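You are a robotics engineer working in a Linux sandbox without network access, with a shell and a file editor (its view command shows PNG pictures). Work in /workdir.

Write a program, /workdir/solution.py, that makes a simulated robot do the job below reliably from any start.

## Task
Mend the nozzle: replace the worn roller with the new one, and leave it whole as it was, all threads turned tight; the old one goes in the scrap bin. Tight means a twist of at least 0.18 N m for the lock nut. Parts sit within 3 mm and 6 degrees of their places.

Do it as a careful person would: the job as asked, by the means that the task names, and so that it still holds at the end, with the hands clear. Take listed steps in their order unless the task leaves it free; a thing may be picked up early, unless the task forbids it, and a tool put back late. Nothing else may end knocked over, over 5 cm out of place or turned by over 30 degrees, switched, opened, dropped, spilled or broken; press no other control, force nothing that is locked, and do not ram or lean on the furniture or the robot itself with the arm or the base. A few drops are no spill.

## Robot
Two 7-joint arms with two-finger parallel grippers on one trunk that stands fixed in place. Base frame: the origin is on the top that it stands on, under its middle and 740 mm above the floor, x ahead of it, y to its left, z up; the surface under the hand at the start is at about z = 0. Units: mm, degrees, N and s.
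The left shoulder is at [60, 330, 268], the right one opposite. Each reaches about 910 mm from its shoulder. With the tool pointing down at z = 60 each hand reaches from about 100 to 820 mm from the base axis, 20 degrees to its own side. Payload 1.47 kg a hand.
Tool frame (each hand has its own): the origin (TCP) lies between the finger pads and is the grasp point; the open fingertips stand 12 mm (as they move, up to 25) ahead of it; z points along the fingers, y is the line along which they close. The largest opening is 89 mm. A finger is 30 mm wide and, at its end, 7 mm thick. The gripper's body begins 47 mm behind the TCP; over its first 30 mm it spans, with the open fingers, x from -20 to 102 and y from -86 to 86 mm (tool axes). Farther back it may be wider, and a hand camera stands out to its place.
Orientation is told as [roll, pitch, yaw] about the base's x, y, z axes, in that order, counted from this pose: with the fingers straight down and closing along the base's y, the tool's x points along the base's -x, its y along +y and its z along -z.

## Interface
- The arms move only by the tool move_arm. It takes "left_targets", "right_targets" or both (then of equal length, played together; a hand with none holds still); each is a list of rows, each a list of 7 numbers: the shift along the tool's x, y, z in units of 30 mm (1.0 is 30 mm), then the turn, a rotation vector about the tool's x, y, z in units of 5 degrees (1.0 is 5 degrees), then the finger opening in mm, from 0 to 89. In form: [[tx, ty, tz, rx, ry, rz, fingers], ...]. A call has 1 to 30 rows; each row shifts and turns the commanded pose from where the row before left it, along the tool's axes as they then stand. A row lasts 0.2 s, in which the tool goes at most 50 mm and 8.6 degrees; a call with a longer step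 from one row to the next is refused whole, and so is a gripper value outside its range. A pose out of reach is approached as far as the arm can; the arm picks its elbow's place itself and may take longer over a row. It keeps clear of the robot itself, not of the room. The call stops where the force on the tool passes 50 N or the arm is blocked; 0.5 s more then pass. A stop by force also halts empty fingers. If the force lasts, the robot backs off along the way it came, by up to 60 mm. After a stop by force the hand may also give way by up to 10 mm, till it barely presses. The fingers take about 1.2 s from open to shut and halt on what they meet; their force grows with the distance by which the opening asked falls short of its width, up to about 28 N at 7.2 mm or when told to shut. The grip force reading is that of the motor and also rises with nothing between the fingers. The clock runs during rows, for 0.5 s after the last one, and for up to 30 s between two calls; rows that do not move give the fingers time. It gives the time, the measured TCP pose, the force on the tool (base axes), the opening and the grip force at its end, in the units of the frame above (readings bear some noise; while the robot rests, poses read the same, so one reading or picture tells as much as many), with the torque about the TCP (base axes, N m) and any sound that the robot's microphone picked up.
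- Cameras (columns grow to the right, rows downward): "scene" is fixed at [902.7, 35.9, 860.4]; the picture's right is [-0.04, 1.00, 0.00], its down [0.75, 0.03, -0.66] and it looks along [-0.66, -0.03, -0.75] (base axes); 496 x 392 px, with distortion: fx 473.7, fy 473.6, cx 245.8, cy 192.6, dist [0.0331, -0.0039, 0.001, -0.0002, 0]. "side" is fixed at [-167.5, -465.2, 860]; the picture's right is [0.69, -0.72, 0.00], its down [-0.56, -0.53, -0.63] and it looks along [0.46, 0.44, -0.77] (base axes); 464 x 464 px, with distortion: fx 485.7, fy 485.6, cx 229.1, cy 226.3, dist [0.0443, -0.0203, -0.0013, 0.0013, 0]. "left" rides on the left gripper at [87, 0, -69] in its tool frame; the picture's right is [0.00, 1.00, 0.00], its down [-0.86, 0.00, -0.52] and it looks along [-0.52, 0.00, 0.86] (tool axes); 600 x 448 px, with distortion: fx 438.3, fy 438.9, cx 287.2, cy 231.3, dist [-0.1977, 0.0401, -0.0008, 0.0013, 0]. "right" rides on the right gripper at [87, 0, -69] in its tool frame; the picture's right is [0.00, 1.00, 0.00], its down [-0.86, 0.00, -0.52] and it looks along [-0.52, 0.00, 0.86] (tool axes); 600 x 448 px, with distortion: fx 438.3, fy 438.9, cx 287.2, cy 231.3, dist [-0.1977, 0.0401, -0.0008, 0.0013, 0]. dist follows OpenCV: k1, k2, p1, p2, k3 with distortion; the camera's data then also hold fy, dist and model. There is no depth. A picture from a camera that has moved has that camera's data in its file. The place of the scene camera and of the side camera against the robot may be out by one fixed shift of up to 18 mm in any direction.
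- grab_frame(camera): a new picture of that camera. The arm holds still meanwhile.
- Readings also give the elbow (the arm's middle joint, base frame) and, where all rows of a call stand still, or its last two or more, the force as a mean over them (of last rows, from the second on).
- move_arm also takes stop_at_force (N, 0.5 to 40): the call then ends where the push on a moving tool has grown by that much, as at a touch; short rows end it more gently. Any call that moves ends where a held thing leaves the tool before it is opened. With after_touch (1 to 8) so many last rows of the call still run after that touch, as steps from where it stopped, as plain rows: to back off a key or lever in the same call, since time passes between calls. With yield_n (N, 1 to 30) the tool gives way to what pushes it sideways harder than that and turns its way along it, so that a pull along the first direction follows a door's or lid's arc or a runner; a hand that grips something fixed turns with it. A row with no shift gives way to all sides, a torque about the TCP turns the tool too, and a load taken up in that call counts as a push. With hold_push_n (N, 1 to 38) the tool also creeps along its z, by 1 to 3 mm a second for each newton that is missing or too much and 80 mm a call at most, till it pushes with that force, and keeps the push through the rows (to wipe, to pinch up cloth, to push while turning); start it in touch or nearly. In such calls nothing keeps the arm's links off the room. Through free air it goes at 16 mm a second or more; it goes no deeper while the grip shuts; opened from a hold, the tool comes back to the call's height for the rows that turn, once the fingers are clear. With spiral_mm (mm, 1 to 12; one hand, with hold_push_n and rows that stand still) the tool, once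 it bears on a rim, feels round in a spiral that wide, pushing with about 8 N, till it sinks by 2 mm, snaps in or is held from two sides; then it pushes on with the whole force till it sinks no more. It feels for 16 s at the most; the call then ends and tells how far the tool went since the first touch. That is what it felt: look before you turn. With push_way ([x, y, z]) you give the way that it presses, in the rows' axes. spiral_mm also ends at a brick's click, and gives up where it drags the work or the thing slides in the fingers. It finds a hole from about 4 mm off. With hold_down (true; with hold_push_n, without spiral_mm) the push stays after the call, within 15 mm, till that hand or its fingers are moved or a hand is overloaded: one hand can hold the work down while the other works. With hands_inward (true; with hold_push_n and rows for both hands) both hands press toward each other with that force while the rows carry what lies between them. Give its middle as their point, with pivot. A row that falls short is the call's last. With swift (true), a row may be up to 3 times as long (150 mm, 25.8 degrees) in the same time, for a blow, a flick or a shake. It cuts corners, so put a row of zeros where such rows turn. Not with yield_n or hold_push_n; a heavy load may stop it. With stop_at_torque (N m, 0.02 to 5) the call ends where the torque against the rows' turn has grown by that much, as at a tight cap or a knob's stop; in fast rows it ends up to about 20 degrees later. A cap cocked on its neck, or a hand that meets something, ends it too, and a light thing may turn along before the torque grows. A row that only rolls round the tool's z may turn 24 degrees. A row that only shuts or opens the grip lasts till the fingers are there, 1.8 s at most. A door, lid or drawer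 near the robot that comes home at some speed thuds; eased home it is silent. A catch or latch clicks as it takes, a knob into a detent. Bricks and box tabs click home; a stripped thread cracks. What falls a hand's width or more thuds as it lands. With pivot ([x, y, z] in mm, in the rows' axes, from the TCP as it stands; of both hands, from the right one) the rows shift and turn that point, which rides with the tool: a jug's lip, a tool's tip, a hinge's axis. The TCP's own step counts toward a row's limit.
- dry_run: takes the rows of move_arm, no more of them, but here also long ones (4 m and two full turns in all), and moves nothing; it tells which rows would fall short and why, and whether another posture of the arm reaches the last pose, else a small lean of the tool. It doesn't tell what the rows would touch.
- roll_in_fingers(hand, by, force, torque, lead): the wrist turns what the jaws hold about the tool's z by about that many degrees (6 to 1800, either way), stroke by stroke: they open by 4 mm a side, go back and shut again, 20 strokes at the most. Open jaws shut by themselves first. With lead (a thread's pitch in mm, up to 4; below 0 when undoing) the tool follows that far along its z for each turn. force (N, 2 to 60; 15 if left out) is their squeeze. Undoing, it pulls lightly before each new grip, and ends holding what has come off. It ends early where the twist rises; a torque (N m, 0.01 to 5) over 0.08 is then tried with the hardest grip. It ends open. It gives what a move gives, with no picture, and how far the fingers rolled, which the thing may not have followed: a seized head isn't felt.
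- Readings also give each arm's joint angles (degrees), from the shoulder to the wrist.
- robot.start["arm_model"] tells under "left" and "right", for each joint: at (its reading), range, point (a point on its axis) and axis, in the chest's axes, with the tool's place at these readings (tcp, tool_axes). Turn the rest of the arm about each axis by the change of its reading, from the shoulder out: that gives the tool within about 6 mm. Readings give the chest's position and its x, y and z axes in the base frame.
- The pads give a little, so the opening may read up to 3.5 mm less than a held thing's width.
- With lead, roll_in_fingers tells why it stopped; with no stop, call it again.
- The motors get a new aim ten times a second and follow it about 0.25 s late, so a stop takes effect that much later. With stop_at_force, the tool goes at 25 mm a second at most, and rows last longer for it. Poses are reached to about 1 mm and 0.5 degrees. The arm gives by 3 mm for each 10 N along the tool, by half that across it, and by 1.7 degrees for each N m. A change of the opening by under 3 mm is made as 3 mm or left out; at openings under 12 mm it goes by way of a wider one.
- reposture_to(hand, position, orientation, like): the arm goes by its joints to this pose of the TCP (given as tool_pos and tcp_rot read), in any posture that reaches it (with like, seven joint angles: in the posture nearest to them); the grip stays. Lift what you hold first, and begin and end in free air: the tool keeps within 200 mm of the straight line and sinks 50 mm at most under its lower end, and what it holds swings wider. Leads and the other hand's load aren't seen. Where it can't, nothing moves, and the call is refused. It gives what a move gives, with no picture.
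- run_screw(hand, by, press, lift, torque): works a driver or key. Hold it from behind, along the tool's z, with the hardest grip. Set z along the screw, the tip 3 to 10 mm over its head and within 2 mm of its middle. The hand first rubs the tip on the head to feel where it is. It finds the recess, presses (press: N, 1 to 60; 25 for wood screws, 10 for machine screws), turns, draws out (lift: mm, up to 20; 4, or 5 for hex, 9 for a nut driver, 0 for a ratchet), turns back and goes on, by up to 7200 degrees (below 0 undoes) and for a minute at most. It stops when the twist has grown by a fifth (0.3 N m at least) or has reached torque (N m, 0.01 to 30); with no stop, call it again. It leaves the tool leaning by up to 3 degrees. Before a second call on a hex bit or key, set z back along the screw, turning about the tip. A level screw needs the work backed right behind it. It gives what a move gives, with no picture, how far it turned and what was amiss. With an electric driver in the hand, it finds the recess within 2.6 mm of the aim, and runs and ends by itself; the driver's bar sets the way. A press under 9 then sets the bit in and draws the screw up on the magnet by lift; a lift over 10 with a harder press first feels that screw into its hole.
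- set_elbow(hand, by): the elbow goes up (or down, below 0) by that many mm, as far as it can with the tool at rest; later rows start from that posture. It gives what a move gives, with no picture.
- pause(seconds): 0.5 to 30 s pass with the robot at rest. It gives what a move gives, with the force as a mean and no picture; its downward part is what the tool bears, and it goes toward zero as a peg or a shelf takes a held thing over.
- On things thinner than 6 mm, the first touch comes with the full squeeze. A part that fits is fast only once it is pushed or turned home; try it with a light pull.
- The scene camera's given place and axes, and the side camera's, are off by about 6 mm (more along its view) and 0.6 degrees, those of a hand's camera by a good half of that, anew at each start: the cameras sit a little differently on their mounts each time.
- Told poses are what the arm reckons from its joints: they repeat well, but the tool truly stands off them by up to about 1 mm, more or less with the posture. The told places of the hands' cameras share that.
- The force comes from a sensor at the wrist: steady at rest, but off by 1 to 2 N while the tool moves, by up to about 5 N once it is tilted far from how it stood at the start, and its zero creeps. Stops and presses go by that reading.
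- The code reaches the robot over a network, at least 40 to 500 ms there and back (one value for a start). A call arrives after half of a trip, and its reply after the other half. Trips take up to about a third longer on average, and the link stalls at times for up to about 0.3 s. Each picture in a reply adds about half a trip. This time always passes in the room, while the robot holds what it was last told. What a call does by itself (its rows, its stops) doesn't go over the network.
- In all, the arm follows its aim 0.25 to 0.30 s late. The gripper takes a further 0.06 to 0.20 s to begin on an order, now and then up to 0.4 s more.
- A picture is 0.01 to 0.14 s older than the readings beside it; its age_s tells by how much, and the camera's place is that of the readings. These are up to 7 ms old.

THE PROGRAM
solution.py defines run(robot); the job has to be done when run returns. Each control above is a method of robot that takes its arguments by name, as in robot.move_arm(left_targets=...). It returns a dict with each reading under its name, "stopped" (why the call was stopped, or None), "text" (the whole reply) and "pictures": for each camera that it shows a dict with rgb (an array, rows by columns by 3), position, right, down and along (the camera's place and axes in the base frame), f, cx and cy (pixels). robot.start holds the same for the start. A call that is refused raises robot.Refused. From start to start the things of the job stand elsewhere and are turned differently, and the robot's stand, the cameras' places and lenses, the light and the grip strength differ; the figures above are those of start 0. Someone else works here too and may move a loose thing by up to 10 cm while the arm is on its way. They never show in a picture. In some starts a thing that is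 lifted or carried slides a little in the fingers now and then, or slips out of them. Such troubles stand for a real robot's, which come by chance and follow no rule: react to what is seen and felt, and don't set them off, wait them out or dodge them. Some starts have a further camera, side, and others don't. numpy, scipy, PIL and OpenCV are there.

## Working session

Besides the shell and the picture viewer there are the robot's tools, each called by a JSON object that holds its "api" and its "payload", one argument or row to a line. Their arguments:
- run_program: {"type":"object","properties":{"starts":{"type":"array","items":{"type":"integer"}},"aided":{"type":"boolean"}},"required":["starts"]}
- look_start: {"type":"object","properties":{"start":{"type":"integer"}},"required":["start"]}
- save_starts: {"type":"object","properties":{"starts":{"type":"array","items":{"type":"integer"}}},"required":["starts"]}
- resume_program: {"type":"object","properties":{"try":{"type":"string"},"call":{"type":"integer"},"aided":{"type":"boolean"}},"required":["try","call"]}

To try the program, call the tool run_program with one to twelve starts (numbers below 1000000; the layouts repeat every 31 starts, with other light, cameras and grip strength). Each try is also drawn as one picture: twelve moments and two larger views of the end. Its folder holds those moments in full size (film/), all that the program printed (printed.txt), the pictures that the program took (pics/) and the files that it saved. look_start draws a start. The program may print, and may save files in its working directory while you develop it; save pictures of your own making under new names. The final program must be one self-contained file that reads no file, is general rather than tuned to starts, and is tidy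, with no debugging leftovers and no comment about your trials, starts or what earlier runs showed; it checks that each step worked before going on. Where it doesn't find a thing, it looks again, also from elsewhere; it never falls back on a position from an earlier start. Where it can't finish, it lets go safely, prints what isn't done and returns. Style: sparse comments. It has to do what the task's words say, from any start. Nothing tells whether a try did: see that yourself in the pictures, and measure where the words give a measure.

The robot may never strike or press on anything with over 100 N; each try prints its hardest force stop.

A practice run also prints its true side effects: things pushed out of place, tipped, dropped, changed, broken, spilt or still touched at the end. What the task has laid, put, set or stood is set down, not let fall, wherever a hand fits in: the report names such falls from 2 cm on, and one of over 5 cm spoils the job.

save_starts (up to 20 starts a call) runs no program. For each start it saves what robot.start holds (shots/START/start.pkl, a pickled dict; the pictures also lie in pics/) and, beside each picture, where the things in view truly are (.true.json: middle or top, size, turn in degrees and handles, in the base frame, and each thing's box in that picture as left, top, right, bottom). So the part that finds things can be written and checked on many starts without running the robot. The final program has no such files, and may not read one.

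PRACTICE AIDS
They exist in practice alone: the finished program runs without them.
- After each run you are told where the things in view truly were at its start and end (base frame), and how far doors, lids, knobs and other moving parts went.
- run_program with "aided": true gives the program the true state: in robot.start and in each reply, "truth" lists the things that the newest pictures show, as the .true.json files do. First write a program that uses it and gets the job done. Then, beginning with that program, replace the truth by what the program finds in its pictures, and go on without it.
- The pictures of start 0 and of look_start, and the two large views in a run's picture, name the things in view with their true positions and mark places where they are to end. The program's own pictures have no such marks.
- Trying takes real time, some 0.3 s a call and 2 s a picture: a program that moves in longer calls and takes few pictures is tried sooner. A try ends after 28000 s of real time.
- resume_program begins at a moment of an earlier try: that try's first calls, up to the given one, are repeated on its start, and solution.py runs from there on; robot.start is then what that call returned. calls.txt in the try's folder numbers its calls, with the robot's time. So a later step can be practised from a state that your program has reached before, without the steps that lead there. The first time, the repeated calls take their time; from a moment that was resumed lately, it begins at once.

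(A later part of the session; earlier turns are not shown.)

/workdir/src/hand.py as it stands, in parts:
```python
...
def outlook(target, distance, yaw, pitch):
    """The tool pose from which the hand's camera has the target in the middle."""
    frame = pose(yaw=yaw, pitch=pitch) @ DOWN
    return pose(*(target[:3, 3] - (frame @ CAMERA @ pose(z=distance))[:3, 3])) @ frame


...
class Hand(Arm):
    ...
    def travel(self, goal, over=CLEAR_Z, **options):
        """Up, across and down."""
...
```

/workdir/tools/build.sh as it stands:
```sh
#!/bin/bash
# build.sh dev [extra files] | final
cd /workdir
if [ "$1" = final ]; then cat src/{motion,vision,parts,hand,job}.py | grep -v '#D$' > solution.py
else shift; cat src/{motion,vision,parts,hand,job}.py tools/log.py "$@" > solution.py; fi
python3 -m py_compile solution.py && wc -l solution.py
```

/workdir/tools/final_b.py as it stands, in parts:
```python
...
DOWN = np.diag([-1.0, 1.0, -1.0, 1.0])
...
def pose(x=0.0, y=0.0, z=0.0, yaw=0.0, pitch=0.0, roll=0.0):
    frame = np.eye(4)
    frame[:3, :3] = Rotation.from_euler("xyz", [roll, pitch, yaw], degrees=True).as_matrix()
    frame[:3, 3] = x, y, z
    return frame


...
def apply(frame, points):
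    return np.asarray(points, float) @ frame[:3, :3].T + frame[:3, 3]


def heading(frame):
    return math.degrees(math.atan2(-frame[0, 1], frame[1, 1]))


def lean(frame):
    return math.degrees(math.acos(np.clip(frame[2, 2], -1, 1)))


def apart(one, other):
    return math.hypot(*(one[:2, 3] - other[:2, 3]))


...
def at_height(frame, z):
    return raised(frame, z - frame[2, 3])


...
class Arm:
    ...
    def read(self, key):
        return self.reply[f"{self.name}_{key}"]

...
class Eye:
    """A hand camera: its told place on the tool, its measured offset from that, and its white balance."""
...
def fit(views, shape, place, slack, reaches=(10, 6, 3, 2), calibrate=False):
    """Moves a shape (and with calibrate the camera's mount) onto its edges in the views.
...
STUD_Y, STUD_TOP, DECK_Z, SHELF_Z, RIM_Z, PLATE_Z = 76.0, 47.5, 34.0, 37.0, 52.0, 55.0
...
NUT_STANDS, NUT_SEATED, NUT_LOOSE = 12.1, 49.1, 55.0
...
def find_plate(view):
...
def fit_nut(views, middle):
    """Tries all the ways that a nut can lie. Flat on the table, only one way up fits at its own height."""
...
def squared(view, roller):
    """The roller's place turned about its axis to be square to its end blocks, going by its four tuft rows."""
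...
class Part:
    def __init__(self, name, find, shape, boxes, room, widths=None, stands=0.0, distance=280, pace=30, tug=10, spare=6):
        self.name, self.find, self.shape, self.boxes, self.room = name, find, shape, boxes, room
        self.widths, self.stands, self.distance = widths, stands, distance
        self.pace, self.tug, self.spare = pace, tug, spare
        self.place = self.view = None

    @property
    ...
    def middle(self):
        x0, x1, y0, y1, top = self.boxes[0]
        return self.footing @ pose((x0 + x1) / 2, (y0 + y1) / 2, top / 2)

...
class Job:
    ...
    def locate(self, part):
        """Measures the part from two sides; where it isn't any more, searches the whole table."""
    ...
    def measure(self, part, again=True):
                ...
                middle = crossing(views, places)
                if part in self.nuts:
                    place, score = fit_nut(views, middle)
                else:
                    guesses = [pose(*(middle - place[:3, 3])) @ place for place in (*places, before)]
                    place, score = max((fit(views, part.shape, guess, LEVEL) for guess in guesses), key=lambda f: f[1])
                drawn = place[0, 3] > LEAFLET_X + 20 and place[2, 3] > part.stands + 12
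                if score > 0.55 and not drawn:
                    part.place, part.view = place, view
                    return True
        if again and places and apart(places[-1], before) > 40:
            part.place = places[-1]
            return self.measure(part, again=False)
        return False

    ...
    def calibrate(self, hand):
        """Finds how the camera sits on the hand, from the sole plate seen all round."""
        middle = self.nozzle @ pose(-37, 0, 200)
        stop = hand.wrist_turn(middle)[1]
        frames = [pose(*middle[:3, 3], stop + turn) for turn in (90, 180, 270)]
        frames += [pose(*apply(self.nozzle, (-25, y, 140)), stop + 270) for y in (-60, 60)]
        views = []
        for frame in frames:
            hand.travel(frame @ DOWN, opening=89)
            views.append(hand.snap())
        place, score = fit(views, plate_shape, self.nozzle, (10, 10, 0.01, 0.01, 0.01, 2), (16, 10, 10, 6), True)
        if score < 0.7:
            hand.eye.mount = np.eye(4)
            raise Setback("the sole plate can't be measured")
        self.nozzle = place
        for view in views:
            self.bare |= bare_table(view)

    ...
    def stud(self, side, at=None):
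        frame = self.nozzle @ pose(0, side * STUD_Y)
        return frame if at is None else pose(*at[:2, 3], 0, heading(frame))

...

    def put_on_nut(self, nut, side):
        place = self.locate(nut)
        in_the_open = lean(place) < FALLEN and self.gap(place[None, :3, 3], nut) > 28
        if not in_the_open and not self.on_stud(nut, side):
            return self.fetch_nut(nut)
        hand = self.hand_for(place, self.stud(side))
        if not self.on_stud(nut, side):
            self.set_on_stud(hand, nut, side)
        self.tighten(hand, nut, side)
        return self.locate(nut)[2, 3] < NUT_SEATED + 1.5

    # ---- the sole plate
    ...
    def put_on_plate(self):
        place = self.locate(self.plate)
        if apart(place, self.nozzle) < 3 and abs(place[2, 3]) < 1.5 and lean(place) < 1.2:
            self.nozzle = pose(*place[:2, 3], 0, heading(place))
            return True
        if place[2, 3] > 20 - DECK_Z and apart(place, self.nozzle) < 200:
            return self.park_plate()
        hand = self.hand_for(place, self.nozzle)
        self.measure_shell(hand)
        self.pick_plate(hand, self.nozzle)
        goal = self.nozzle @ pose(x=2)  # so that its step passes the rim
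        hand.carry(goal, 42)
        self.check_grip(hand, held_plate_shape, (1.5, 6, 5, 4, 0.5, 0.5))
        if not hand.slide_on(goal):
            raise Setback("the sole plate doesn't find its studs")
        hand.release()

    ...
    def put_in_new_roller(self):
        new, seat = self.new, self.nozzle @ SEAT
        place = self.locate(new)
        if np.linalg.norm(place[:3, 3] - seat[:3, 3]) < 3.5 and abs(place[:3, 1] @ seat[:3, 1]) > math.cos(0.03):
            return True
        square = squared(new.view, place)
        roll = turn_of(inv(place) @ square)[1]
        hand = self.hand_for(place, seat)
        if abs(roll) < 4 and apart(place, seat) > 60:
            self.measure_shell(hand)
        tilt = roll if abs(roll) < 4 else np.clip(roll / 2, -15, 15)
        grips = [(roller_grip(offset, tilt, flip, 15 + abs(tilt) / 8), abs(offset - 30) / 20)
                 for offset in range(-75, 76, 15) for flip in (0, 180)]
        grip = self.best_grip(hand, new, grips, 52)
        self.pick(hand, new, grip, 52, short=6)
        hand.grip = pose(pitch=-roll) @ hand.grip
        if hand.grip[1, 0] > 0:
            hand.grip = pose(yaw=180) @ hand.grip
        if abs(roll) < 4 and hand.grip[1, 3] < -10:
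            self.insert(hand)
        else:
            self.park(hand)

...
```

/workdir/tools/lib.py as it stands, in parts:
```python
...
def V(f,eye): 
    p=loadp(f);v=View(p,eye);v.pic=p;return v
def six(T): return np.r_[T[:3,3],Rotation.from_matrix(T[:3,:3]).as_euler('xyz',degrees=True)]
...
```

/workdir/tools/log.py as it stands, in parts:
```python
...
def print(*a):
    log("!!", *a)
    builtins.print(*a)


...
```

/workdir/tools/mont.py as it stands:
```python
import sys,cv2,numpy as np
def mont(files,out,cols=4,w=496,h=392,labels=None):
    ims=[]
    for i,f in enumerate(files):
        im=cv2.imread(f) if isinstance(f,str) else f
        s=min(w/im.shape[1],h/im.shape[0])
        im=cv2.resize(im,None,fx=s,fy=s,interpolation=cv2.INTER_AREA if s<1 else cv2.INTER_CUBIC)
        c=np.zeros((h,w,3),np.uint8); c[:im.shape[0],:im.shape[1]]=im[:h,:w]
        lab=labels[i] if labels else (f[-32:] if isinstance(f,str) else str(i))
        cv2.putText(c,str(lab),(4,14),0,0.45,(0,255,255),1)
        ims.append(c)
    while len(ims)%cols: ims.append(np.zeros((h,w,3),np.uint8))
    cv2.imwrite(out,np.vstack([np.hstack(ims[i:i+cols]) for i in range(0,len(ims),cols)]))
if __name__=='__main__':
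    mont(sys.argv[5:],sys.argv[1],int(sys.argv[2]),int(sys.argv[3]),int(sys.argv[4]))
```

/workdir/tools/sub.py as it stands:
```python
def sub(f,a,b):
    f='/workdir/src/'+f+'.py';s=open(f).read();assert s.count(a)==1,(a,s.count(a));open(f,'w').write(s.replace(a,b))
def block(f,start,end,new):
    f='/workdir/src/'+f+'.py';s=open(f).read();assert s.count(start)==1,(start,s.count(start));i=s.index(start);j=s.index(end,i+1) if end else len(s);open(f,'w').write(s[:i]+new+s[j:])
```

```bash
cd /workdir && cp -r src /tmp/src_b && python3 - <<'E'
exec(open('tools/sub.py').read())
sub('job',"        self.place = self.view = None\n","        self.place, self.views = None, []\n")
sub('job',"part.place, part.view = place, view\n","part.place, part.views = place, views\n")
sub('job',"square = squared(new.view, place)","square = squared(new.views[-1], place)")
sub('job',"""        return self.locate(nut)[2, 3] < NUT_SEATED + 1.5
""","""        return self.seated(nut, side)
""")
sub('job',"""    def put_on_nut(self, nut, side):
""","""    def seated(self, nut, side):
        \"\"\"Whether the nut is down on the plate; both are measured in the same pictures, so their errors cancel.\"\"\"
        place = self.locate(nut)
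        plate, score = fit(nut.views, plate_shape, self.nozzle, (8, 8, 8, 0.01, 0.01, 3))
        log("seated", place[2, 3], plate[2, 3], score)  #D
        height = place[2, 3] - (plate[2, 3] if score > 0.5 else 0)
        return apart(place, self.stud(side)) < 8 and height < (NUT_SEATED + NUT_LOOSE) / 2

    def put_on_nut(self, nut, side):
""")
sub('job',"if apart(place, self.nozzle) < 3 and abs(place[2, 3]) < 1.5 and lean(place) < 1.2:","if apart(place, self.nozzle) < 5 and place[2, 3] < 3 and lean(place) < 1.5:")
sub('job',"seat[:3, 3]) < 3.5 and abs","seat[:3, 3]) < 5.5 and abs")
E
grep -n "\.view\b" src/*.py; sed -n 1,60p runs/047_start107/calls.txt | cut -c1-150 | head -5; ls runs/047_start107/pics | grep png | tr '\n' ' '
```

```text
1 1.4 s set_elbow
2 6.7 s move_arm
3 7.8 s move_arm
4 13.2 s move_arm
5 13.4 s grab_frame
000_left.png 000_right.png 000_scene.png 000_side.png 007_right.png 012_left.png 014_left.png 017_left.png 019_left.png 022_left.png 024_left.png 026_left.png 030_right.png 033_right.png 035_right.png 039_right.png 041_right.png 044_right.png 046_right.png 050_right.png 130_right.png 133_right.png 137_left.png 139_left.png 141_left.png 208_left.png 210_left.png 212_left.png 214_left.png 216_left.png 229_left.png 231_left.png 233_left.png 235_left.png 237_left.png 239_left.png 242_left.png 249_left.png 251_left.png 259_left.png 261_left.png 263_left.png 265_left.png 268_right.png 270_right.png 273_right.png 277_right.png 287_right.png 289_right.png 292_right.png 305_right.png 307_right.png 309_right.png 312_right.png 319_right.png 333_left.png 335_left.png 337_left.png 340_left.png 342_left.png 345_left.png 350_left.png 358_left.png 360_left.png 364_right.png 366_right.png 369_right.png 375_right.png 382_right.png 455_right.png 457_right.png 459_right.png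 461_right.png 463_right.png 481_right.png 483_right.png 485_right.png 487_right.png 489_right.png 501_right.png 503_right.png 505_right.png 507_right.png 510_right.png 522_right.png 524_right.png 526_right.png 528_right.png 530_right.png 543_right.png 545_right.png 547_right.png 549_right.png 551_right.png 568_right.png 570_right.png 572_right.png 575_right.png 577_right.png 589_right.png 591_right.png 593_right.png 595_right.png 597_right.png 610_right.png 612_right.png 614_right.png 616_right.png 618_right.png 642_right.png 644_right.png 647_right.png 649_right.png 651_right.png 663_right.png 665_right.png 667_right.png 669_right.png 671_right.png 684_right.png 686_right.png 688_right.png 690_right.png 692_right.png 704_right.png 706_right.png 708_right.png 710_right.png 712_right.png 732_right.png 734_right.png 736_right.png 738_right.png 740_right.png 752_right.png 754_right.png 
```

```bash
cd /workdir && cat > /tmp/c.py <<'E'
exec(open('/workdir/tools/lib.py').read())
R='runs/047_start107/pics/'
eye=Eye(); V(R+'007_right.png',eye)
le=Eye(); 
pl=None
for f in ('007_right','012_left','014_left'):
    v=V(R+f+'.png',eye if 'right' in f else le); p=find_plate(v)
    if p: pl=p[0]; print(f,six(pl))
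noz=pose(*pl[:2,3],0,heading(pl))
vs=[V(R+f'{n:03d}_left.png',le) for n in (17,19,22,24,26)]
noz,s=fit(vs,plate_shape,noz,(10,10,.01,.01,.01,2),(16,10,10,6),True);print('L',six(noz),s,six(le.mount))
vs=[V(R+f'{n:03d}_right.png',eye) for n in (30,33,35,39,41)]
n2,s=fit(vs,plate_shape,noz,(10,10,.01,.01,.01,2),(16,10,10,6),True);print('R',six(n2),s,six(eye.mount))
for v in vs:
    p,s=fit([v],plate_shape,n2,(8,8,8,.01,.01,3));print('  ',six(v.tool),six(p),round(s,2))
for a,b in ((44,46),(461,463),(487,489),(507,510)):
    w=[V(R+f'{n:03d}_right.png',eye) for n in (a,b)]
    p,s=fit(w,plate_shape,n2,(8,8,8,.01,.01,3))
    nut,s2=fit_nut(w,apply(n2,(0,-76,49)))
    print(a,b,six(p),round(s,2),six(nut),round(s2,2),[six(v.tool) for v in w])
E
python3 /tmp/c.py
```

```text
012_left [356.68  63.88  -4.48  -2.02   0.     0.82]
014_left [355.98  67.65  -2.84  -0.19  -0.     0.24]
L [351.69  71.05  -0.     0.    -0.     0.7 ] 0.9862385321100917 [-3.19  1.74  0.18 -0.44  0.55 -0.2 ]
R [350.78  69.74  -0.     0.    -0.     0.32] 0.9527439024390244 [ 1.18 -2.34 -5.75 -1.07  0.37  0.26]
   [ 313.64   71.4   200.45 -179.76    0.03  -32.49] [350.87  71.45   0.49   0.    -0.     0.52] 1.0
   [313.92  70.46 199.82 179.96  -0.05  57.49] [350.77  69.27  -0.38   0.    -0.    -0.03] 1.0
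   [313.59  69.98 199.65 179.9   -0.04 147.73] [350.71  70.21  -0.56   0.    -0.     0.46] 1.0
   [327.36   9.45 140.27 179.97   0.05 147.65] [350.84  69.79   0.03   0.    -0.     0.25] 1.0
   [ 326.91  130.84  140.32 -179.99    0.08  147.69] [350.82  69.6    0.08   0.    -0.     0.36] 0.94
44 46 [352.56  70.74   2.53   0.    -0.    -0.1 ] 0.82 [351.38  -5.53  53.98 179.8   46.19   0.18] 0.79 [array([327.97,  16.87, 233.12, 179.6 ,  -8.18, 134.87]), array([ 318.71,  -14.43,  232.98,  179.92,   -8.14, -165.23])]
461 463 [348.82  67.47  -2.14   0.    -0.    -0.66] 0.95 [349.24  -9.21  45.45  -0.9   -0.04   0.6 ] 0.95 [array([ 367.78,   22.07,  237.38, -179.78,   -7.99,   60.08]), array([ 350.9 ,   -2.73,  143.39, -179.83,   -0.14,   90.46])]
487 489 [348.43  68.12  -1.39   0.    -0.    -0.17] 0.97 [349.34  -8.17  45.73  -0.81  -0.6    0.66] 0.84 [array([ 367.04,   22.43,  237.63, -179.84,   -7.95,   60.01]), array([ 350.64,   -1.96,  142.96, -179.9 ,   -0.03,   90.64])]
507 510 [350.48  69.     4.23   0.    -0.    -0.28] 0.91 [350.25 -10.83  42.12  -1.95  -1.82   0.41] 0.73 [array([351.44,  26.46, 236.86, 179.85,  -8.15,  90.04]), array([351.38,  -2.08, 143.28, 179.95,  -0.02,  90.28])]
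```

```bash
cd /workdir && python3 - <<'E'
exec(open('tools/sub.py').read())
sub('job',"""        frames = [pose(*middle[:3, 3], stop + turn) for turn in (90, 180, 270)]
        frames += [pose(*apply(self.nozzle, (-25, y, 140)), stop + 270) for y in (-60, 60)]
        views = []
        for frame in frames:
            hand.travel(frame @ DOWN, opening=89)
""","""        frames = [pose(*middle[:3, 3], stop + turn) @ DOWN for turn in (90, 180, 270)]
        frames += [pose(*apply(self.nozzle, (-25, y, 140)), stop + 270) @ DOWN for y in (-60, 60)]
        frames += [outlook(at_height(middle, PLATE_Z), 280, stop + turn, 8) for turn in (255, 195)]
        views = []
        for frame in frames:
            hand.travel(frame, opening=89)
""")
E
tools/build.sh dev
```

```text
1575 solution.py
```

{"api": "run_program", "payload": {
  "starts": [94,95,96,97,98,99,100,101,103,104,105,138]
}}

```text
start 94: the program ran to its end; ended at 1051 s after 524 calls; force stops 0; side effects: none; picture: runs/048_start94/film.png
truly, at the start (base frame, mm): new roller middle [264.0, -239.0, 23.0], turned 167.0 degrees; sole plate middle [306.0, 20.0, 45.0], turned -90.0 degrees; lock nut middle [352.0, 96.0, 46.0], turned -90.0 degrees; lock nut middle [352.0, -56.0, 46.0], turned -90.0 degrees; worn roller middle [284.0, 20.0, 36.0], turned -90.0 degrees; scrap bin top [265.0, 345.0, 8.0], turned -90.0 degrees; leaflet middle [594.0, -78.0, 133.0], turned -78.0 degrees; scrap bin middle [265.0, 345.0, 35.0], turned -90.0 degrees; turbo nozzle middle [339.0, 20.0, 31.0], turned -90.0 degrees
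truly, at the end (base frame, mm): new roller middle [284.0, 20.0, 36.0], turned -91.0 degrees; sole plate middle [306.0, 19.0, 45.0], turned -91.0 degrees; lock nut middle [353.0, 95.0, 46.0], turned -101.0 degrees; lock nut middle [351.0, -57.0, 46.0], turned 54.0 degrees; worn roller middle [266.0, 342.0, 28.0], turned 90.0 degrees; scrap bin top [265.0, 345.0, 8.0], turned -90.0 degrees; scrap bin middle [265.0, 345.0, 35.0], turned -90.0 degrees
Setback: the new roller slipped out of the fingers.
The nozzle is mended.

start 95: the program ran to its end; ended at 1158 s after 519 calls; force stops 0; side effects: none; picture: runs/048_start95/film.png
truly, at the start (base frame, mm): new roller middle [171.0, -498.0, 23.0], turned -141.0 degrees; sole plate middle [306.0, -130.0, 45.0], turned -90.0 degrees; lock nut middle [352.0, -54.0, 46.0], turned -90.0 degrees; lock nut middle [352.0, -206.0, 46.0], turned -90.0 degrees; worn roller middle [284.0, -130.0, 36.0], turned -90.0 degrees; scrap bin top [265.0, 195.0, 8.0], turned -90.0 degrees; leaflet middle [613.0, -134.0, 133.0], turned -98.0 degrees; turbo nozzle middle [339.0, -130.0, 31.0], turned -90.0 degrees; scrap bin middle [265.0, 195.0, 35.0], turned -90.0 degrees
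truly, at the end (base frame, mm): new roller middle [283.0, -129.0, 36.0], turned -90.0 degrees; sole plate middle [305.0, -129.0, 45.0], turned -90.0 degrees; lock nut middle [351.0, -53.0, 46.0], turned 133.0 degrees; lock nut middle [351.0, -205.0, 46.0], turned 51.0 degrees; worn roller middle [266.0, 207.0, 29.0], turned -90.0 degrees; scrap bin top [265.0, 195.0, 8.0], turned -90.0 degrees; scrap bin middle [265.0, 195.0, 35.0], turned -90.0 degrees
Setback: the new roller doesn't find its slot.
The nozzle is mended.

start 96: the program ran to its end; ended at 1056 s after 491 calls; force stops 0; side effects: none; picture: runs/048_start96/film.png
truly, at the start (base frame, mm): new roller middle [146.0, -141.0, 20.0], turned -101.0 degrees; sole plate middle [306.0, -130.0, 45.0], turned -90.0 degrees; lock nut middle [352.0, -54.0, 46.0], turned -90.0 degrees; lock nut middle [352.0, -206.0, 46.0], turned -90.0 degrees; worn roller middle [284.0, -130.0, 36.0], turned -90.0 degrees; turbo nozzle middle [338.0, -130.0, 31.0], turned -90.0 degrees; scrap bin middle [265.0, 195.0, 35.0], turned -90.0 degrees; leaflet middle [592.0, -260.0, 133.0], turned -79.0 degrees
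truly, at the end (base frame, mm): new roller middle [283.0, -132.0, 36.0], turned -90.0 degrees; sole plate middle [304.0, -131.0, 45.0], turned -90.0 degrees; lock nut middle [351.0, -55.0, 46.0], turned -81.0 degrees; lock nut middle [351.0, -207.0, 46.0], turned 69.0 degrees; worn roller middle [263.0, 197.0, 28.0], turned -90.0 degrees; scrap bin middle [265.0, 195.0, 35.0], turned -90.0 degrees
The nozzle is mended.

start 97: the program ran to its end; ended at 908 s after 468 calls; force stops 0; side effects: none; picture: runs/048_start97/film.png
truly, at the start (base frame, mm): new roller middle [231.0, -198.0, 24.0], turned 45.0 degrees; sole plate middle [306.0, 70.0, 45.0], turned -90.0 degrees; lock nut middle [352.0, 146.0, 46.0], turned -90.0 degrees; lock nut middle [352.0, -6.0, 46.0], turned -90.0 degrees; worn roller middle [284.0, 70.0, 36.0], turned -90.0 degrees; leaflet middle [589.0, -41.0, 133.0], turned -94.0 degrees; scrap bin middle [265.0, 395.0, 35.0], turned -90.0 degrees; turbo nozzle middle [339.0, 70.0, 31.0], turned -90.0 degrees
truly, at the end (base frame, mm): new roller middle [283.0, 71.0, 36.0], turned 90.0 degrees; sole plate middle [306.0, 71.0, 45.0], turned -90.0 degrees; lock nut middle [351.0, 147.0, 46.0], turned 67.0 degrees; lock nut middle [351.0, -5.0, 46.0], turned 62.0 degrees; worn roller middle [267.0, 393.0, 28.0], turned 90.0 degrees; scrap bin middle [265.0, 395.0, 35.0], turned -90.0 degrees
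The nozzle is mended.

start 98: the program ran to its end; ended at 1070 s after 501 calls; force stops 0; side effects: none; picture: runs/048_start98/film.png
truly, at the start (base frame, mm): new roller middle [154.0, -172.0, 23.0], turned -36.0 degrees; sole plate middle [306.0, 70.0, 45.0], turned -90.0 degrees; lock nut middle [352.0, 146.0, 46.0], turned -90.0 degrees; lock nut middle [352.0, -6.0, 46.0], turned -90.0 degrees; worn roller middle [284.0, 70.0, 36.0], turned -90.0 degrees; scrap bin top [265.0, 395.0, 8.0], turned -90.0 degrees; leaflet middle [567.0, 79.0, 133.0], turned -93.0 degrees; turbo nozzle middle [339.0, 70.0, 31.0], turned -90.0 degrees; scrap bin middle [265.0, 395.0, 35.0], turned -90.0 degrees
truly, at the end (base frame, mm): new roller middle [284.0, 71.0, 36.0], turned -90.0 degrees; sole plate middle [305.0, 71.0, 45.0], turned -90.0 degrees; lock nut middle [352.0, 146.0, 46.0], turned -33.0 degrees; lock nut middle [351.0, -6.0, 46.0], turned 78.0 degrees; worn roller middle [265.0, 394.0, 28.0], turned 90.0 degrees; scrap bin top [265.0, 395.0, 8.0], turned -90.0 degrees; scrap bin middle [265.0, 395.0, 35.0], turned -90.0 degrees
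The nozzle is mended.

start 99: the program ran to its end; ended at 957 s after 474 calls; force stops 0; side effects: none; picture: runs/048_start99/film.png
truly, at the start (base frame, mm): new roller middle [232.0, -291.0, 24.0], turned -30.0 degrees; sole plate middle [306.0, -30.0, 45.0], turned -90.0 degrees; lock nut middle [352.0, 46.0, 46.0], turned -90.0 degrees; lock nut middle [352.0, -106.0, 46.0], turned -90.0 degrees; worn roller middle [284.0, -30.0, 36.0], turned -90.0 degrees; scrap bin top [265.0, 295.0, 8.0], turned -90.0 degrees; leaflet middle [578.0, -156.0, 133.0], turned -89.0 degrees; turbo nozzle middle [338.0, -30.0, 31.0], turned -90.0 degrees; scrap bin middle [265.0, 295.0, 35.0], turned -90.0 degrees
truly, at the end (base frame, mm): new roller middle [284.0, -31.0, 36.0], turned 90.0 degrees; sole plate middle [305.0, -30.0, 45.0], turned -91.0 degrees; lock nut middle [352.0, 45.0, 46.0], turned 82.0 degrees; lock nut middle [351.0, -107.0, 46.0], turned -122.0 degrees; worn roller middle [265.0, 296.0, 28.0], turned -90.0 degrees; scrap bin top [265.0, 295.0, 8.0], turned -90.0 degrees; scrap bin middle [265.0, 295.0, 35.0], turned -90.0 degrees
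The nozzle is mended.

start 100: the program ran to its end; ended at 1074 s after 509 calls; force stops 0; side effects: none; picture: runs/048_start100/film.png
truly, at the start (base frame, mm): new roller middle [252.0, -168.0, 24.0], turned 38.0 degrees; sole plate middle [306.0, 70.0, 45.0], turned -90.0 degrees; lock nut middle [352.0, 146.0, 46.0], turned -90.0 degrees; lock nut middle [352.0, -6.0, 46.0], turned -90.0 degrees; worn roller middle [284.0, 70.0, 36.0], turned -90.0 degrees; scrap bin top [265.0, 395.0, 8.0], turned -90.0 degrees; scrap bin middle [265.0, 395.0, 35.0], turned -90.0 degrees; turbo nozzle middle [339.0, 70.0, 31.0], turned -90.0 degrees; leaflet middle [578.0, 130.0, 133.0], turned -96.0 degrees
truly, at the end (base frame, mm): new roller middle [284.0, 70.0, 36.0], turned 90.0 degrees; sole plate middle [306.0, 71.0, 45.0], turned -90.0 degrees; lock nut middle [352.0, 146.0, 46.0], turned 175.0 degrees; lock nut middle [351.0, -6.0, 46.0], turned 35.0 degrees; worn roller middle [265.0, 397.0, 28.0], turned 90.0 degrees; scrap bin top [265.0, 395.0, 8.0], turned -90.0 degrees; scrap bin middle [265.0, 395.0, 35.0], turned -90.0 degrees
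Setback: the fingers missed the lock nut.
The nozzle is mended.

start 101: the program ran to its end; ended at 1153 s after 580 calls; force stops 0; side effects: none; picture: runs/048_start101/film.png
truly, at the start (base frame, mm): new roller middle [225.0, -470.0, 24.0], turned 162.0 degrees; sole plate middle [306.0, -130.0, 45.0], turned -90.0 degrees; lock nut middle [352.0, -54.0, 46.0], turned -90.0 degrees; lock nut middle [352.0, -206.0, 46.0], turned -90.0 degrees; worn roller middle [284.0, -130.0, 36.0], turned -90.0 degrees; scrap bin top [265.0, 195.0, 8.0], turned -90.0 degrees; leaflet middle [603.0, -71.0, 133.0], turned -97.0 degrees; turbo nozzle middle [338.0, -130.0, 31.0], turned -90.0 degrees; scrap bin middle [265.0, 195.0, 35.0], turned -90.0 degrees
truly, at the end (base frame, mm): new roller middle [283.0, -131.0, 36.0], turned 90.0 degrees; sole plate middle [304.0, -131.0, 45.0], turned -90.0 degrees; lock nut middle [351.0, -55.0, 46.0], turned 168.0 degrees; lock nut middle [351.0, -207.0, 46.0], turned 62.0 degrees; worn roller middle [265.0, 195.0, 29.0], turned -90.0 degrees; scrap bin top [265.0, 195.0, 8.0], turned -90.0 degrees; scrap bin middle [265.0, 195.0, 35.0], turned -90.0 degrees
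Setback: the fingers can't get at the new roller.
Setback: the fingers can't get at the new roller.
Setback: the fingers can't get at the new roller.
Setback: the fingers can't get at the new roller.
Setback: the fingers can't get at the new roller.
Setback: the new roller slipped out of the fingers.
The nozzle is mended.

start 103: the program ran to its end; ended at 1082 s after 518 calls; force stops 0; side effects: none; picture: runs/048_start103/film.png
truly, at the start (base frame, mm): new roller middle [301.0, -427.0, 22.0], turned -18.0 degrees; sole plate middle [306.0, -80.0, 45.0], turned -90.0 degrees; lock nut middle [352.0, -4.0, 46.0], turned -90.0 degrees; lock nut middle [352.0, -156.0, 46.0], turned -90.0 degrees; worn roller middle [284.0, -80.0, 36.0], turned -90.0 degrees; scrap bin top [265.0, 245.0, 8.0], turned -90.0 degrees; turbo nozzle middle [338.0, -80.0, 31.0], turned -90.0 degrees; leaflet middle [593.0, -176.0, 133.0], turned -87.0 degrees; scrap bin middle [265.0, 245.0, 35.0], turned -90.0 degrees
truly, at the end (base frame, mm): new roller middle [284.0, -79.0, 36.0], turned 90.0 degrees; sole plate middle [305.0, -80.0, 45.0], turned -90.0 degrees; lock nut middle [352.0, -4.0, 46.0], turned 69.0 degrees; lock nut middle [351.0, -156.0, 46.0], turned -122.0 degrees; worn roller middle [265.0, 246.0, 28.0], turned -90.0 degrees; scrap bin middle [265.0, 245.0, 35.0], turned -90.0 degrees
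The nozzle is mended.

start 104: the program ran to its end; ended at 1051 s after 504 calls; force stops 0; side effects: none; picture: runs/048_start104/film.png
truly, at the start (base frame, mm): new roller middle [292.0, -359.0, 22.0], turned -41.0 degrees; sole plate middle [306.0, -30.0, 45.0], turned -90.0 degrees; lock nut middle [352.0, 46.0, 46.0], turned -90.0 degrees; lock nut middle [352.0, -106.0, 46.0], turned -90.0 degrees; worn roller middle [284.0, -30.0, 36.0], turned -90.0 degrees; scrap bin top [265.0, 295.0, 8.0], turned -90.0 degrees; leaflet middle [600.0, 0.0, 133.0], turned -81.0 degrees; turbo nozzle middle [338.0, -30.0, 31.0], turned -90.0 degrees; scrap bin middle [265.0, 295.0, 35.0], turned -90.0 degrees
truly, at the end (base frame, mm): new roller middle [284.0, -29.0, 36.0], turned 90.0 degrees; sole plate middle [305.0, -29.0, 45.0], turned -90.0 degrees; lock nut middle [351.0, 47.0, 46.0], turned 168.0 degrees; lock nut middle [351.0, -105.0, 46.0], turned 54.0 degrees; worn roller middle [266.0, 297.0, 28.0], turned -90.0 degrees; scrap bin top [265.0, 295.0, 8.0], turned -90.0 degrees; scrap bin middle [265.0, 295.0, 35.0], turned -90.0 degrees
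The nozzle is mended.

start 105: the program ran to its end; ended at 1017 s after 471 calls; force stops 0; side effects: none; picture: runs/048_start105/film.png
truly, at the start (base frame, mm): new roller middle [203.0, -161.0, 24.0], turned -8.0 degrees; sole plate middle [306.0, 70.0, 45.0], turned -90.0 degrees; lock nut middle [352.0, 146.0, 46.0], turned -90.0 degrees; lock nut middle [352.0, -6.0, 46.0], turned -90.0 degrees; worn roller middle [284.0, 70.0, 36.0], turned -90.0 degrees; scrap bin top [265.0, 395.0, 8.0], turned -90.0 degrees; leaflet middle [608.0, 52.0, 133.0], turned -87.0 degrees; scrap bin middle [265.0, 395.0, 35.0], turned -90.0 degrees; turbo nozzle middle [339.0, 70.0, 31.0], turned -90.0 degrees
truly, at the end (base frame, mm): new roller middle [283.0, 69.0, 36.0], turned 90.0 degrees; sole plate middle [305.0, 69.0, 45.0], turned -90.0 degrees; lock nut middle [351.0, 145.0, 46.0], turned 145.0 degrees; lock nut middle [351.0, -7.0, 46.0], turned 55.0 degrees; worn roller middle [266.0, 393.0, 28.0], turned 90.0 degrees; scrap bin top [265.0, 395.0, 8.0], turned -90.0 degrees; scrap bin middle [265.0, 395.0, 35.0], turned -90.0 degrees
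The nozzle is mended.

start 138: the program ran to its end; ended at 1041 s after 517 calls; force stops 0; side effects: none; picture: runs/048_start138/film.png
truly, at the start (base frame, mm): new roller middle [312.0, -261.0, 22.0], turned -39.0 degrees; sole plate middle [306.0, 70.0, 45.0], turned -90.0 degrees; lock nut middle [352.0, 146.0, 46.0], turned -90.0 degrees; lock nut middle [352.0, -6.0, 46.0], turned -90.0 degrees; worn roller middle [284.0, 70.0, 36.0], turned -90.0 degrees; scrap bin top [265.0, 395.0, 8.0], turned -90.0 degrees; scrap bin middle [265.0, 395.0, 35.0], turned -90.0 degrees; leaflet middle [604.0, 14.0, 133.0], turned -95.0 degrees; turbo nozzle middle [339.0, 70.0, 31.0], turned -90.0 degrees
truly, at the end (base frame, mm): new roller middle [283.0, 68.0, 36.0], turned 90.0 degrees; sole plate middle [304.0, 69.0, 45.0], turned -90.0 degrees; lock nut middle [352.0, 145.0, 46.0], turned -115.0 degrees; lock nut middle [351.0, -7.0, 46.0], turned 62.0 degrees; worn roller middle [265.0, 393.0, 28.0], turned 90.0 degrees; scrap bin top [265.0, 395.0, 8.0], turned -90.0 degrees; scrap bin middle [265.0, 395.0, 35.0], turned -90.0 degrees
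The nozzle is mended.
```

```bash
cd /workdir; for r in runs/048_*; do echo $r $(grep '^seated' $r/log.txt | awk '{printf "%.1f(%.1f,%s) ", $2-$3,$3,$4}') cal $(grep '^cal' $r/log.txt | sed 's/.*> \([0-9.]*\) <.*/\1/') tw $(grep '^twists' $r/log.txt | sed 's/.*(//;s/)//' | awk '{m=0;for(i=1;i<=NF;i++)if($i>m)m=$i;printf "%s ",m}'); done; grep -n -A42 '^== scrapping' runs/048_start101/log.txt | cut -c1-170
```

```text
runs/048_start100 49.0(-0.2,0.98) 48.8(0.0,1) cal 0.97 0.99 tw 27.1 38.8
runs/048_start101 48.4(0.8,1) 48.8(0.0,0.97) cal 0.97 0.98 tw 28 0.5 3.5 27.2
runs/048_start103 48.9(-0.2,1) 48.5(0.5,0.99) cal 0.96 0.97 tw 1.8 29.8 2.3 4.2 26.3
runs/048_start104 48.6(0.2,1) 48.3(0.2,1) cal 0.96 0.97 tw 28 2.9 29.6
runs/048_start105 48.6(0.1,1) 48.8(0.2,1) cal 0.98 1 tw 29.2 37
runs/048_start138 49.1(-0.1,1) 48.8(-0.8,0.97) cal 0.99 0.99 tw 3.3 0.7 3.7 2.2 5.6 27.2 35
runs/048_start94 48.4(0.7,1) 48.7(-0.7,0.92) cal 0.97 0.98 tw 31 31.6
runs/048_start95 48.9(0.1,1) 48.9(-0.4,0.92) cal 0.98 0.97 tw 28.2 3.9 27.3
runs/048_start96 48.0(0.8,1) 49.3(0.3,0.96) cal 0.98 0.98 tw 28.7 3 26.2
runs/048_start97 48.7(0.1,1) 48.3(-0.1,0.99) cal 0.98 1 tw 26.2 33.7
runs/048_start98 48.8(-0.2,1) 49.0(-0.1,1) cal 0.99 0.98 tw 0 0 2.2 29.5 32.6
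runs/048_start99 49.4(0.1,1) 48.8(1.3,0.99) cal 0.97 0.97 tw 5.8 0.5 27.3 27.7
41:== scrapping the worn roller 480.9 call 244
42-elbow [l t481 p 297.2 202.9 220.2 F -1 -0 1 T 0.05 -0.12 0 w88.8] (-161 235.9 444) (-15.2 -61.4 38.5 156 31.7 73 15.4)
43-loc new roller <225.4 -469.3 23.9 / 0.2 -0 71.5> 0.77
44-roll -29.85
45-hover new roller (0.3 0 0.1) 0.78
46-pick new roller [r t499 p 252.6 -483.5 40 F -0 -0 0 T 0 -0.03 0 w51.5] 40.14
47-grip <4.3 -29.9 16.5 / 165.1 0.2 -90.1>
48-park new roller 4.35 [r t518 p 392 194.2 40.6 F -1 -0 -1 T 0.03 -0.17 -0.03 w40.8 STOP] <388 224 20 / 0 0 0> 14.71 (38 50.8 22.8 76.4 -5.8 63.6 147)
49-loc new roller <386.8 223.8 19.4 / 0.2 -0 0.5> 0.75
50-roll -0.27
51-shell <350.4 -129.3 -0 / 0 -0 0.1> 1
52-hover new roller (0.2 -0.2 0.2) 0.77
53-pick new roller [l t548 p 387.3 193.4 41.2 F -1 -0 1 T -0.01 -0.13 -0.01 w52.0] 34.37
54-!! Setback: the fingers can't get at the new roller.
55-loc new roller <386.9 223.9 19.5 / 0.3 0 0.5> 0.74
56-roll -0.81
57-shell <350.2 -129.3 -0 / 0 -0 0.1> 1
58-hover new roller (0.2 -0 -0.8) 0.79
59-pick new roller [l t570 p 387.3 163.6 42.1 F -1 -0 1 T 0.04 -0.11 0 w52.0] 34.3
60-!! Setback: the fingers can't get at the new roller.
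61-loc new roller <386.7 223.9 19.1 / 0.4 -0 0.5> 0.76
62-roll -0.75
63-shell <350.9 -128.6 -0 / 0 -0 0.2> 1
64-hover new roller (0.2 0.2 -0) 0.76
65-pick new roller [l t592 p 387.2 148.7 40.7 F 0 -1 1 T 0.05 -0.05 0.02 w51.5] 33.63
66-!! Setback: the fingers can't get at the new roller.
67-loc new roller <387.2 223.7 20.2 / -0.1 -0 0.6> 0.72
68-roll -1.19
69-shell <350.7 -128.9 -0 / 0 -0 0.1> 1
70-hover new roller (-0.4 1.4 -1) 0.63
71-pick new roller [l t614 p 387.5 208.7 42 F -1 -0 1 T 0.02 -0.12 -0.01 w52.0] 35.37
72-!! Setback: the fingers can't get at the new roller.
73-loc new roller <387.2 223.9 20.3 / 0 -0 0.5> 0.72
74-roll -1.17
75-shell <350.5 -129.1 -0 / 0 -0 0.1> 1
76-hover new roller (0.2 1.7 -0.6) 0.77
77-pick new roller [l t635 p 386.8 256.2 42.3 F -0 -0 1 T 0.02 -0.08 -0.01 w52.0] 35.46
78-!! Setback: the fingers can't get at the new roller.
79-loc new roller <386.8 225.4 19.1 / -0.4 0 0.6> 0.76
80-roll 0.89
81-shell <350.8 -129 -0 / 0 -0 0.2> 1
82-elbow [l t646 p 269 -128.9 222 F -1 -1 1 T 0.07 -0.05 0.02 w88.8] (-52 223.1 522.1) (-24 -29.9 89.6 120.3 9.1 50.2 62.9)
83-hover new roller (0 -0.9 -0.4) 0.73
```

```bash
cd /workdir && sed -n 83,125p runs/048_start101/log.txt | cut -c1-170; echo; grep -A40 '^== scrapping' runs/048_start95/log.txt | cut -c1-170 | sed '/^== putting in/q'; echo; grep -B8 -A6 'missed' runs/048_start100/log.txt | cut -c1-170
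```

```text
hover new roller (0 -0.9 -0.4) 0.73
pick new roller [l t660 p 387.2 150.5 38.5 F -0 -1 1 T 0.07 -0.07 -0.01 w52.0] 34.69
grip <-0.2 74.7 19 / 179.8 -0.1 -89.8>
slip [l t663 p 387.8 149.9 64.5 F -1 -1 1 T 0.12 -0.1 -0.01 w0.0 STOP] stopped in row 6 (left hand): the held thing left the tool; the commanded pose is now the measured 
!! Setback: the new roller slipped out of the fingers.
unwind [l t670 p 377.8 256.8 227 F -0 -1 1 T 0.07 -0.1 -0.03 w88.8] (-102.7 40.9 131 138.3 -35 80.4 151.5)
loc new roller <385.6 224 17.3 / -0.9 0 0.9> 0.73
roll 1.9
shell <350.8 -128.8 -0 / 0 -0 0.2> 1
elbow [l t684 p 270.9 -128.4 221.4 F -1 -0 1 T 0.04 -0.07 0.01 w88.8] (-99.9 195.9 480) (-25.4 -44.3 86.1 119.4 27.3 54.1 49.9)
hover new roller (-0.1 -2.5 0.7) 0.77
pick new roller [l t696 p 387.9 146.9 35.4 F 1 -1 2 T 0.07 0.06 0.03 w52.0] 33.69
grip <0.2 -76 15.8 / -179.9 0.1 -89.8>
held new roller <0.1 -3.3 1.5 / 0 0 -0> 0.6
low end 0.26 [l t713 p 283 -202.2 89.7 F -0 -1 -1 T -0.06 -0.06 -0.01 w40.0]
pushed 1 [l t716 p 282.2 -201.3 91.9 F 0 -8 -0 T -0.19 -0.06 -0.11 w40.0]
level [l t718 p 282.4 -204.1 76.1 F -0 -9 -0 T -0.12 -0.12 -0.2 w40.0]
down [l t719 p 282 -204.2 71.2 F -0 -8 2 T 0.2 -0.13 -0.18 w40.0]
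elbow [l t723 p 282.9 -201 124.1 F -0 -1 1 T 0.08 -0.08 -0.01 w46.0] (294 221 415.9) (13.5 57.3 76.3 95.3 -57.9 75.8 11.3)
loc new roller <281.9 -129 37.5 / 0.7 -0 -0.3> 0.78
== putting in the new roller 736.2 call 373
loc sole plate <189.2 -127.3 -33.1 / 0.1 0 -0.4> 1
shell <349.9 -129.5 -0 / 0 -0 -0.2> 1
hover sole plate (-0.5 0.1 -0.7) 0.71
pick sole plate [r t759 p 189.1 -127.5 31.6 F 0 -0 0 T 0.03 -0.02 -0.01 w17.5] 31.44
held sole plate <-1.6 -0.2 -0.3 / -0.1 -0 0> 0.89
plate 1.04 [r t772 p 351.8 -130.3 65.8 F -0 0 0 T 0.12 0 0.02 w14.0 STOP]
loc sole plate <350.4 -130.2 0.3 / 0 0 -0> 0.99
== putting back the sole plate 779.7 call 396
loc lock nut <351.7 -315.4 12.1 / -0 0 0> 0.98
hover lock nut (-0.3 -0.2 -0.2) 1
pick lock nut [r t794 p 351.7 -310.7 32.4 F -0 0 0 T -0.01 -0.02 -0.02 w35.5] 32.12
held lock nut <1 -0.4 -0.8 / 0 -0.7 -0> 0.68
stud (-0.3 0.3) 1
set 0.13 [r t805 p 350.4 -201.2 75.3 F 1 0 1 T 0.05 -0.02 -0.01 w26.0 STOP]
hover lock nut (-0.1 -0.3 0.3) 1
twists 11 0 (15.8 21.6 21.7 10.5 9.9 28)
loc lock nut <349.8 -206.4 49.1 / -1.4 0.2 0.1> 0.94
seated 49.12 0.75 1
== tightening the right lock nut 946.2 call 478
elbow [l t730 p 300 494.3 351.8 F -1 -1 0 T 0.09 -0.1 -0.02 w88.8] (-107 416 498.9) (18.6 -47.5 -32.4 127.5 -23.4 94.2 -6.5)
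loc lock nut <383.9 56.9 12 / 0 0 0> 0.92
hover lock nut (-0.1 -0 0.1) 1

== scrapping the worn roller 548.1 call 246
elbow [l t548 p 297.9 201.9 215.5 F 0 -0 0 T 0.05 0.02 0 w88.8] (-159 242.2 449.1) (-13.8 -60.2 38.5 156.5 31.1 71.5 16.7)
loc new roller <171.1 -497.9 22.1 / 0.9 0 -50.7> 0.76
roll -1.05
shell <351.1 -132.1 -0 / -0 -0 -0.3> 1
elbow [r t562 p 271.6 -130.5 219.1 F 0 1 -0 T -0.11 0 -0.04 w88.8] (-207.1 -321.1 399.9) (6.2 -70.5 46.5 162.4 33.9 59.8 22.1)
hover new roller (-1.6 -1.7 -0.6) 0.77
pick new roller [r t577 p 110.5 -546.9 36.7 F 0 1 0 T -0.12 0 0.01 w52.1] 36.12
grip <0.2 -74.6 15.8 / 179.9 0 -89.9>
held new roller <0.7 6 -3.2 / 0.3 -0 0.2> 0.46
low end 5.92 [r t599 p 284 -49.5 101.1 F 0 1 -2 T 0.03 -0.02 0.03 w40.3 STOP]
!! Setback: the new roller doesn't find its slot.
park new roller 3.04 [r t616 p 391.9 143 41.8 F 0 1 -2 T -0.25 -0.01 0.01 w40.3 STOP] <392 224 20 / 0 0 0> 0.22 (94.4 46.2 -47.7 99.5 41.7 53.4 119.5)
elbow [l t553 p 299.9 494.7 351 F -0 -1 1 T 0.09 -0.02 -0.02 w88.8] (-103.9 405 505) (16 -45.6 -31.3 127.3 -21.9 93.8 -8.4)
loc new roller <390.7 226.8 20 / -0.1 0 0.4> 0.77
roll -0.69
shell <351.2 -132.5 -0 / -0 -0 -0.5> 1
hover new roller (0.1 -0.1 -0.9) 0.75
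pick new roller [l t652 p 390.9 196.3 38.3 F -0 -1 0 T 0.09 -0.02 -0.01 w52.1] 35.09
grip <0 -29.7 18.2 / -180 -0.1 -90>
held new roller <0.5 1.1 0.2 / 0 -0 0.1> 0.69
low end 1.35 [l t668 p 283.9 -162.3 91.1 F -0 -0 -1 T 0.02 -0.04 -0.01 w39.5]
pushed 5.5 [l t677 p 282.9 -157.1 92.3 F 0 -8 -1 T -0.25 -0.04 0.04 w39.5]
level [l t679 p 283.3 -160 79.9 F 1 -9 -1 T -0.1 0.01 0.14 w39.5]
down [l t681 p 283.3 -160.3 74.7 F 1 -7 1 T 0.14 -0.03 0.11 w39.5]
elbow [r t626 p 301.2 -493.4 351 F 0 0 0 T -0.1 -0.01 0 w88.8] (11.9 -614.9 341.1) (74.4 -83.9 -36.1 120.8 -49.1 129.6 33.1)
loc new roller <284.3 -128.4 36.2 / -0.3 0 -0.5> 0.76
== putting in the new roller 699.5 call 311

twists 11 0.06 (6.9 14.8 11.7 15 21.3 16.4 18.6 22.2 10.1 -5.4 8.8 27.1)
loc lock nut <350.2 -7.3 48.7 / -0.3 1.2 -0.1> 0.97
seated 48.71 -0.24 0.98
== tightening the right lock nut 851.8 call 410
elbow [l t665 p 300.4 493.7 350.8 F 0 -0 0 T -0.01 0.12 -0.03 w88.8] (-90.1 517.9 444.1) (43.3 -61.4 -39.9 125.3 -36.1 105.8 10.3)
loc lock nut <384.4 256.8 12 / 0 0 0> 0.94
hover lock nut (0 0.1 -0.2) 0.99
pick lock nut [l t880 p 382.6 261.1 32.1 F 0 0 1 T -0.03 0.05 -0.02 w36.3] 32.01
!! Setback: the fingers missed the lock nut.
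loc lock nut <435.1 209.6 12.1 / 0 0 0> 0.99
hover lock nut (-0.1 -0.1 -0.3) 1
pick lock nut [l t908 p 430.5 208 32.1 F 0 0 0 T -0.03 0.09 -0.01 w35.7] 32.11
held lock nut <1.4 0.4 -1.2 / -0 -1.1 0> 0.68
stud (-1.1 -0.2) 1
set -0.08 [l t927 p 352.7 150 75.1 F 0 0 1 T -0.05 0.07 -0.01 w26.0 STOP]
```

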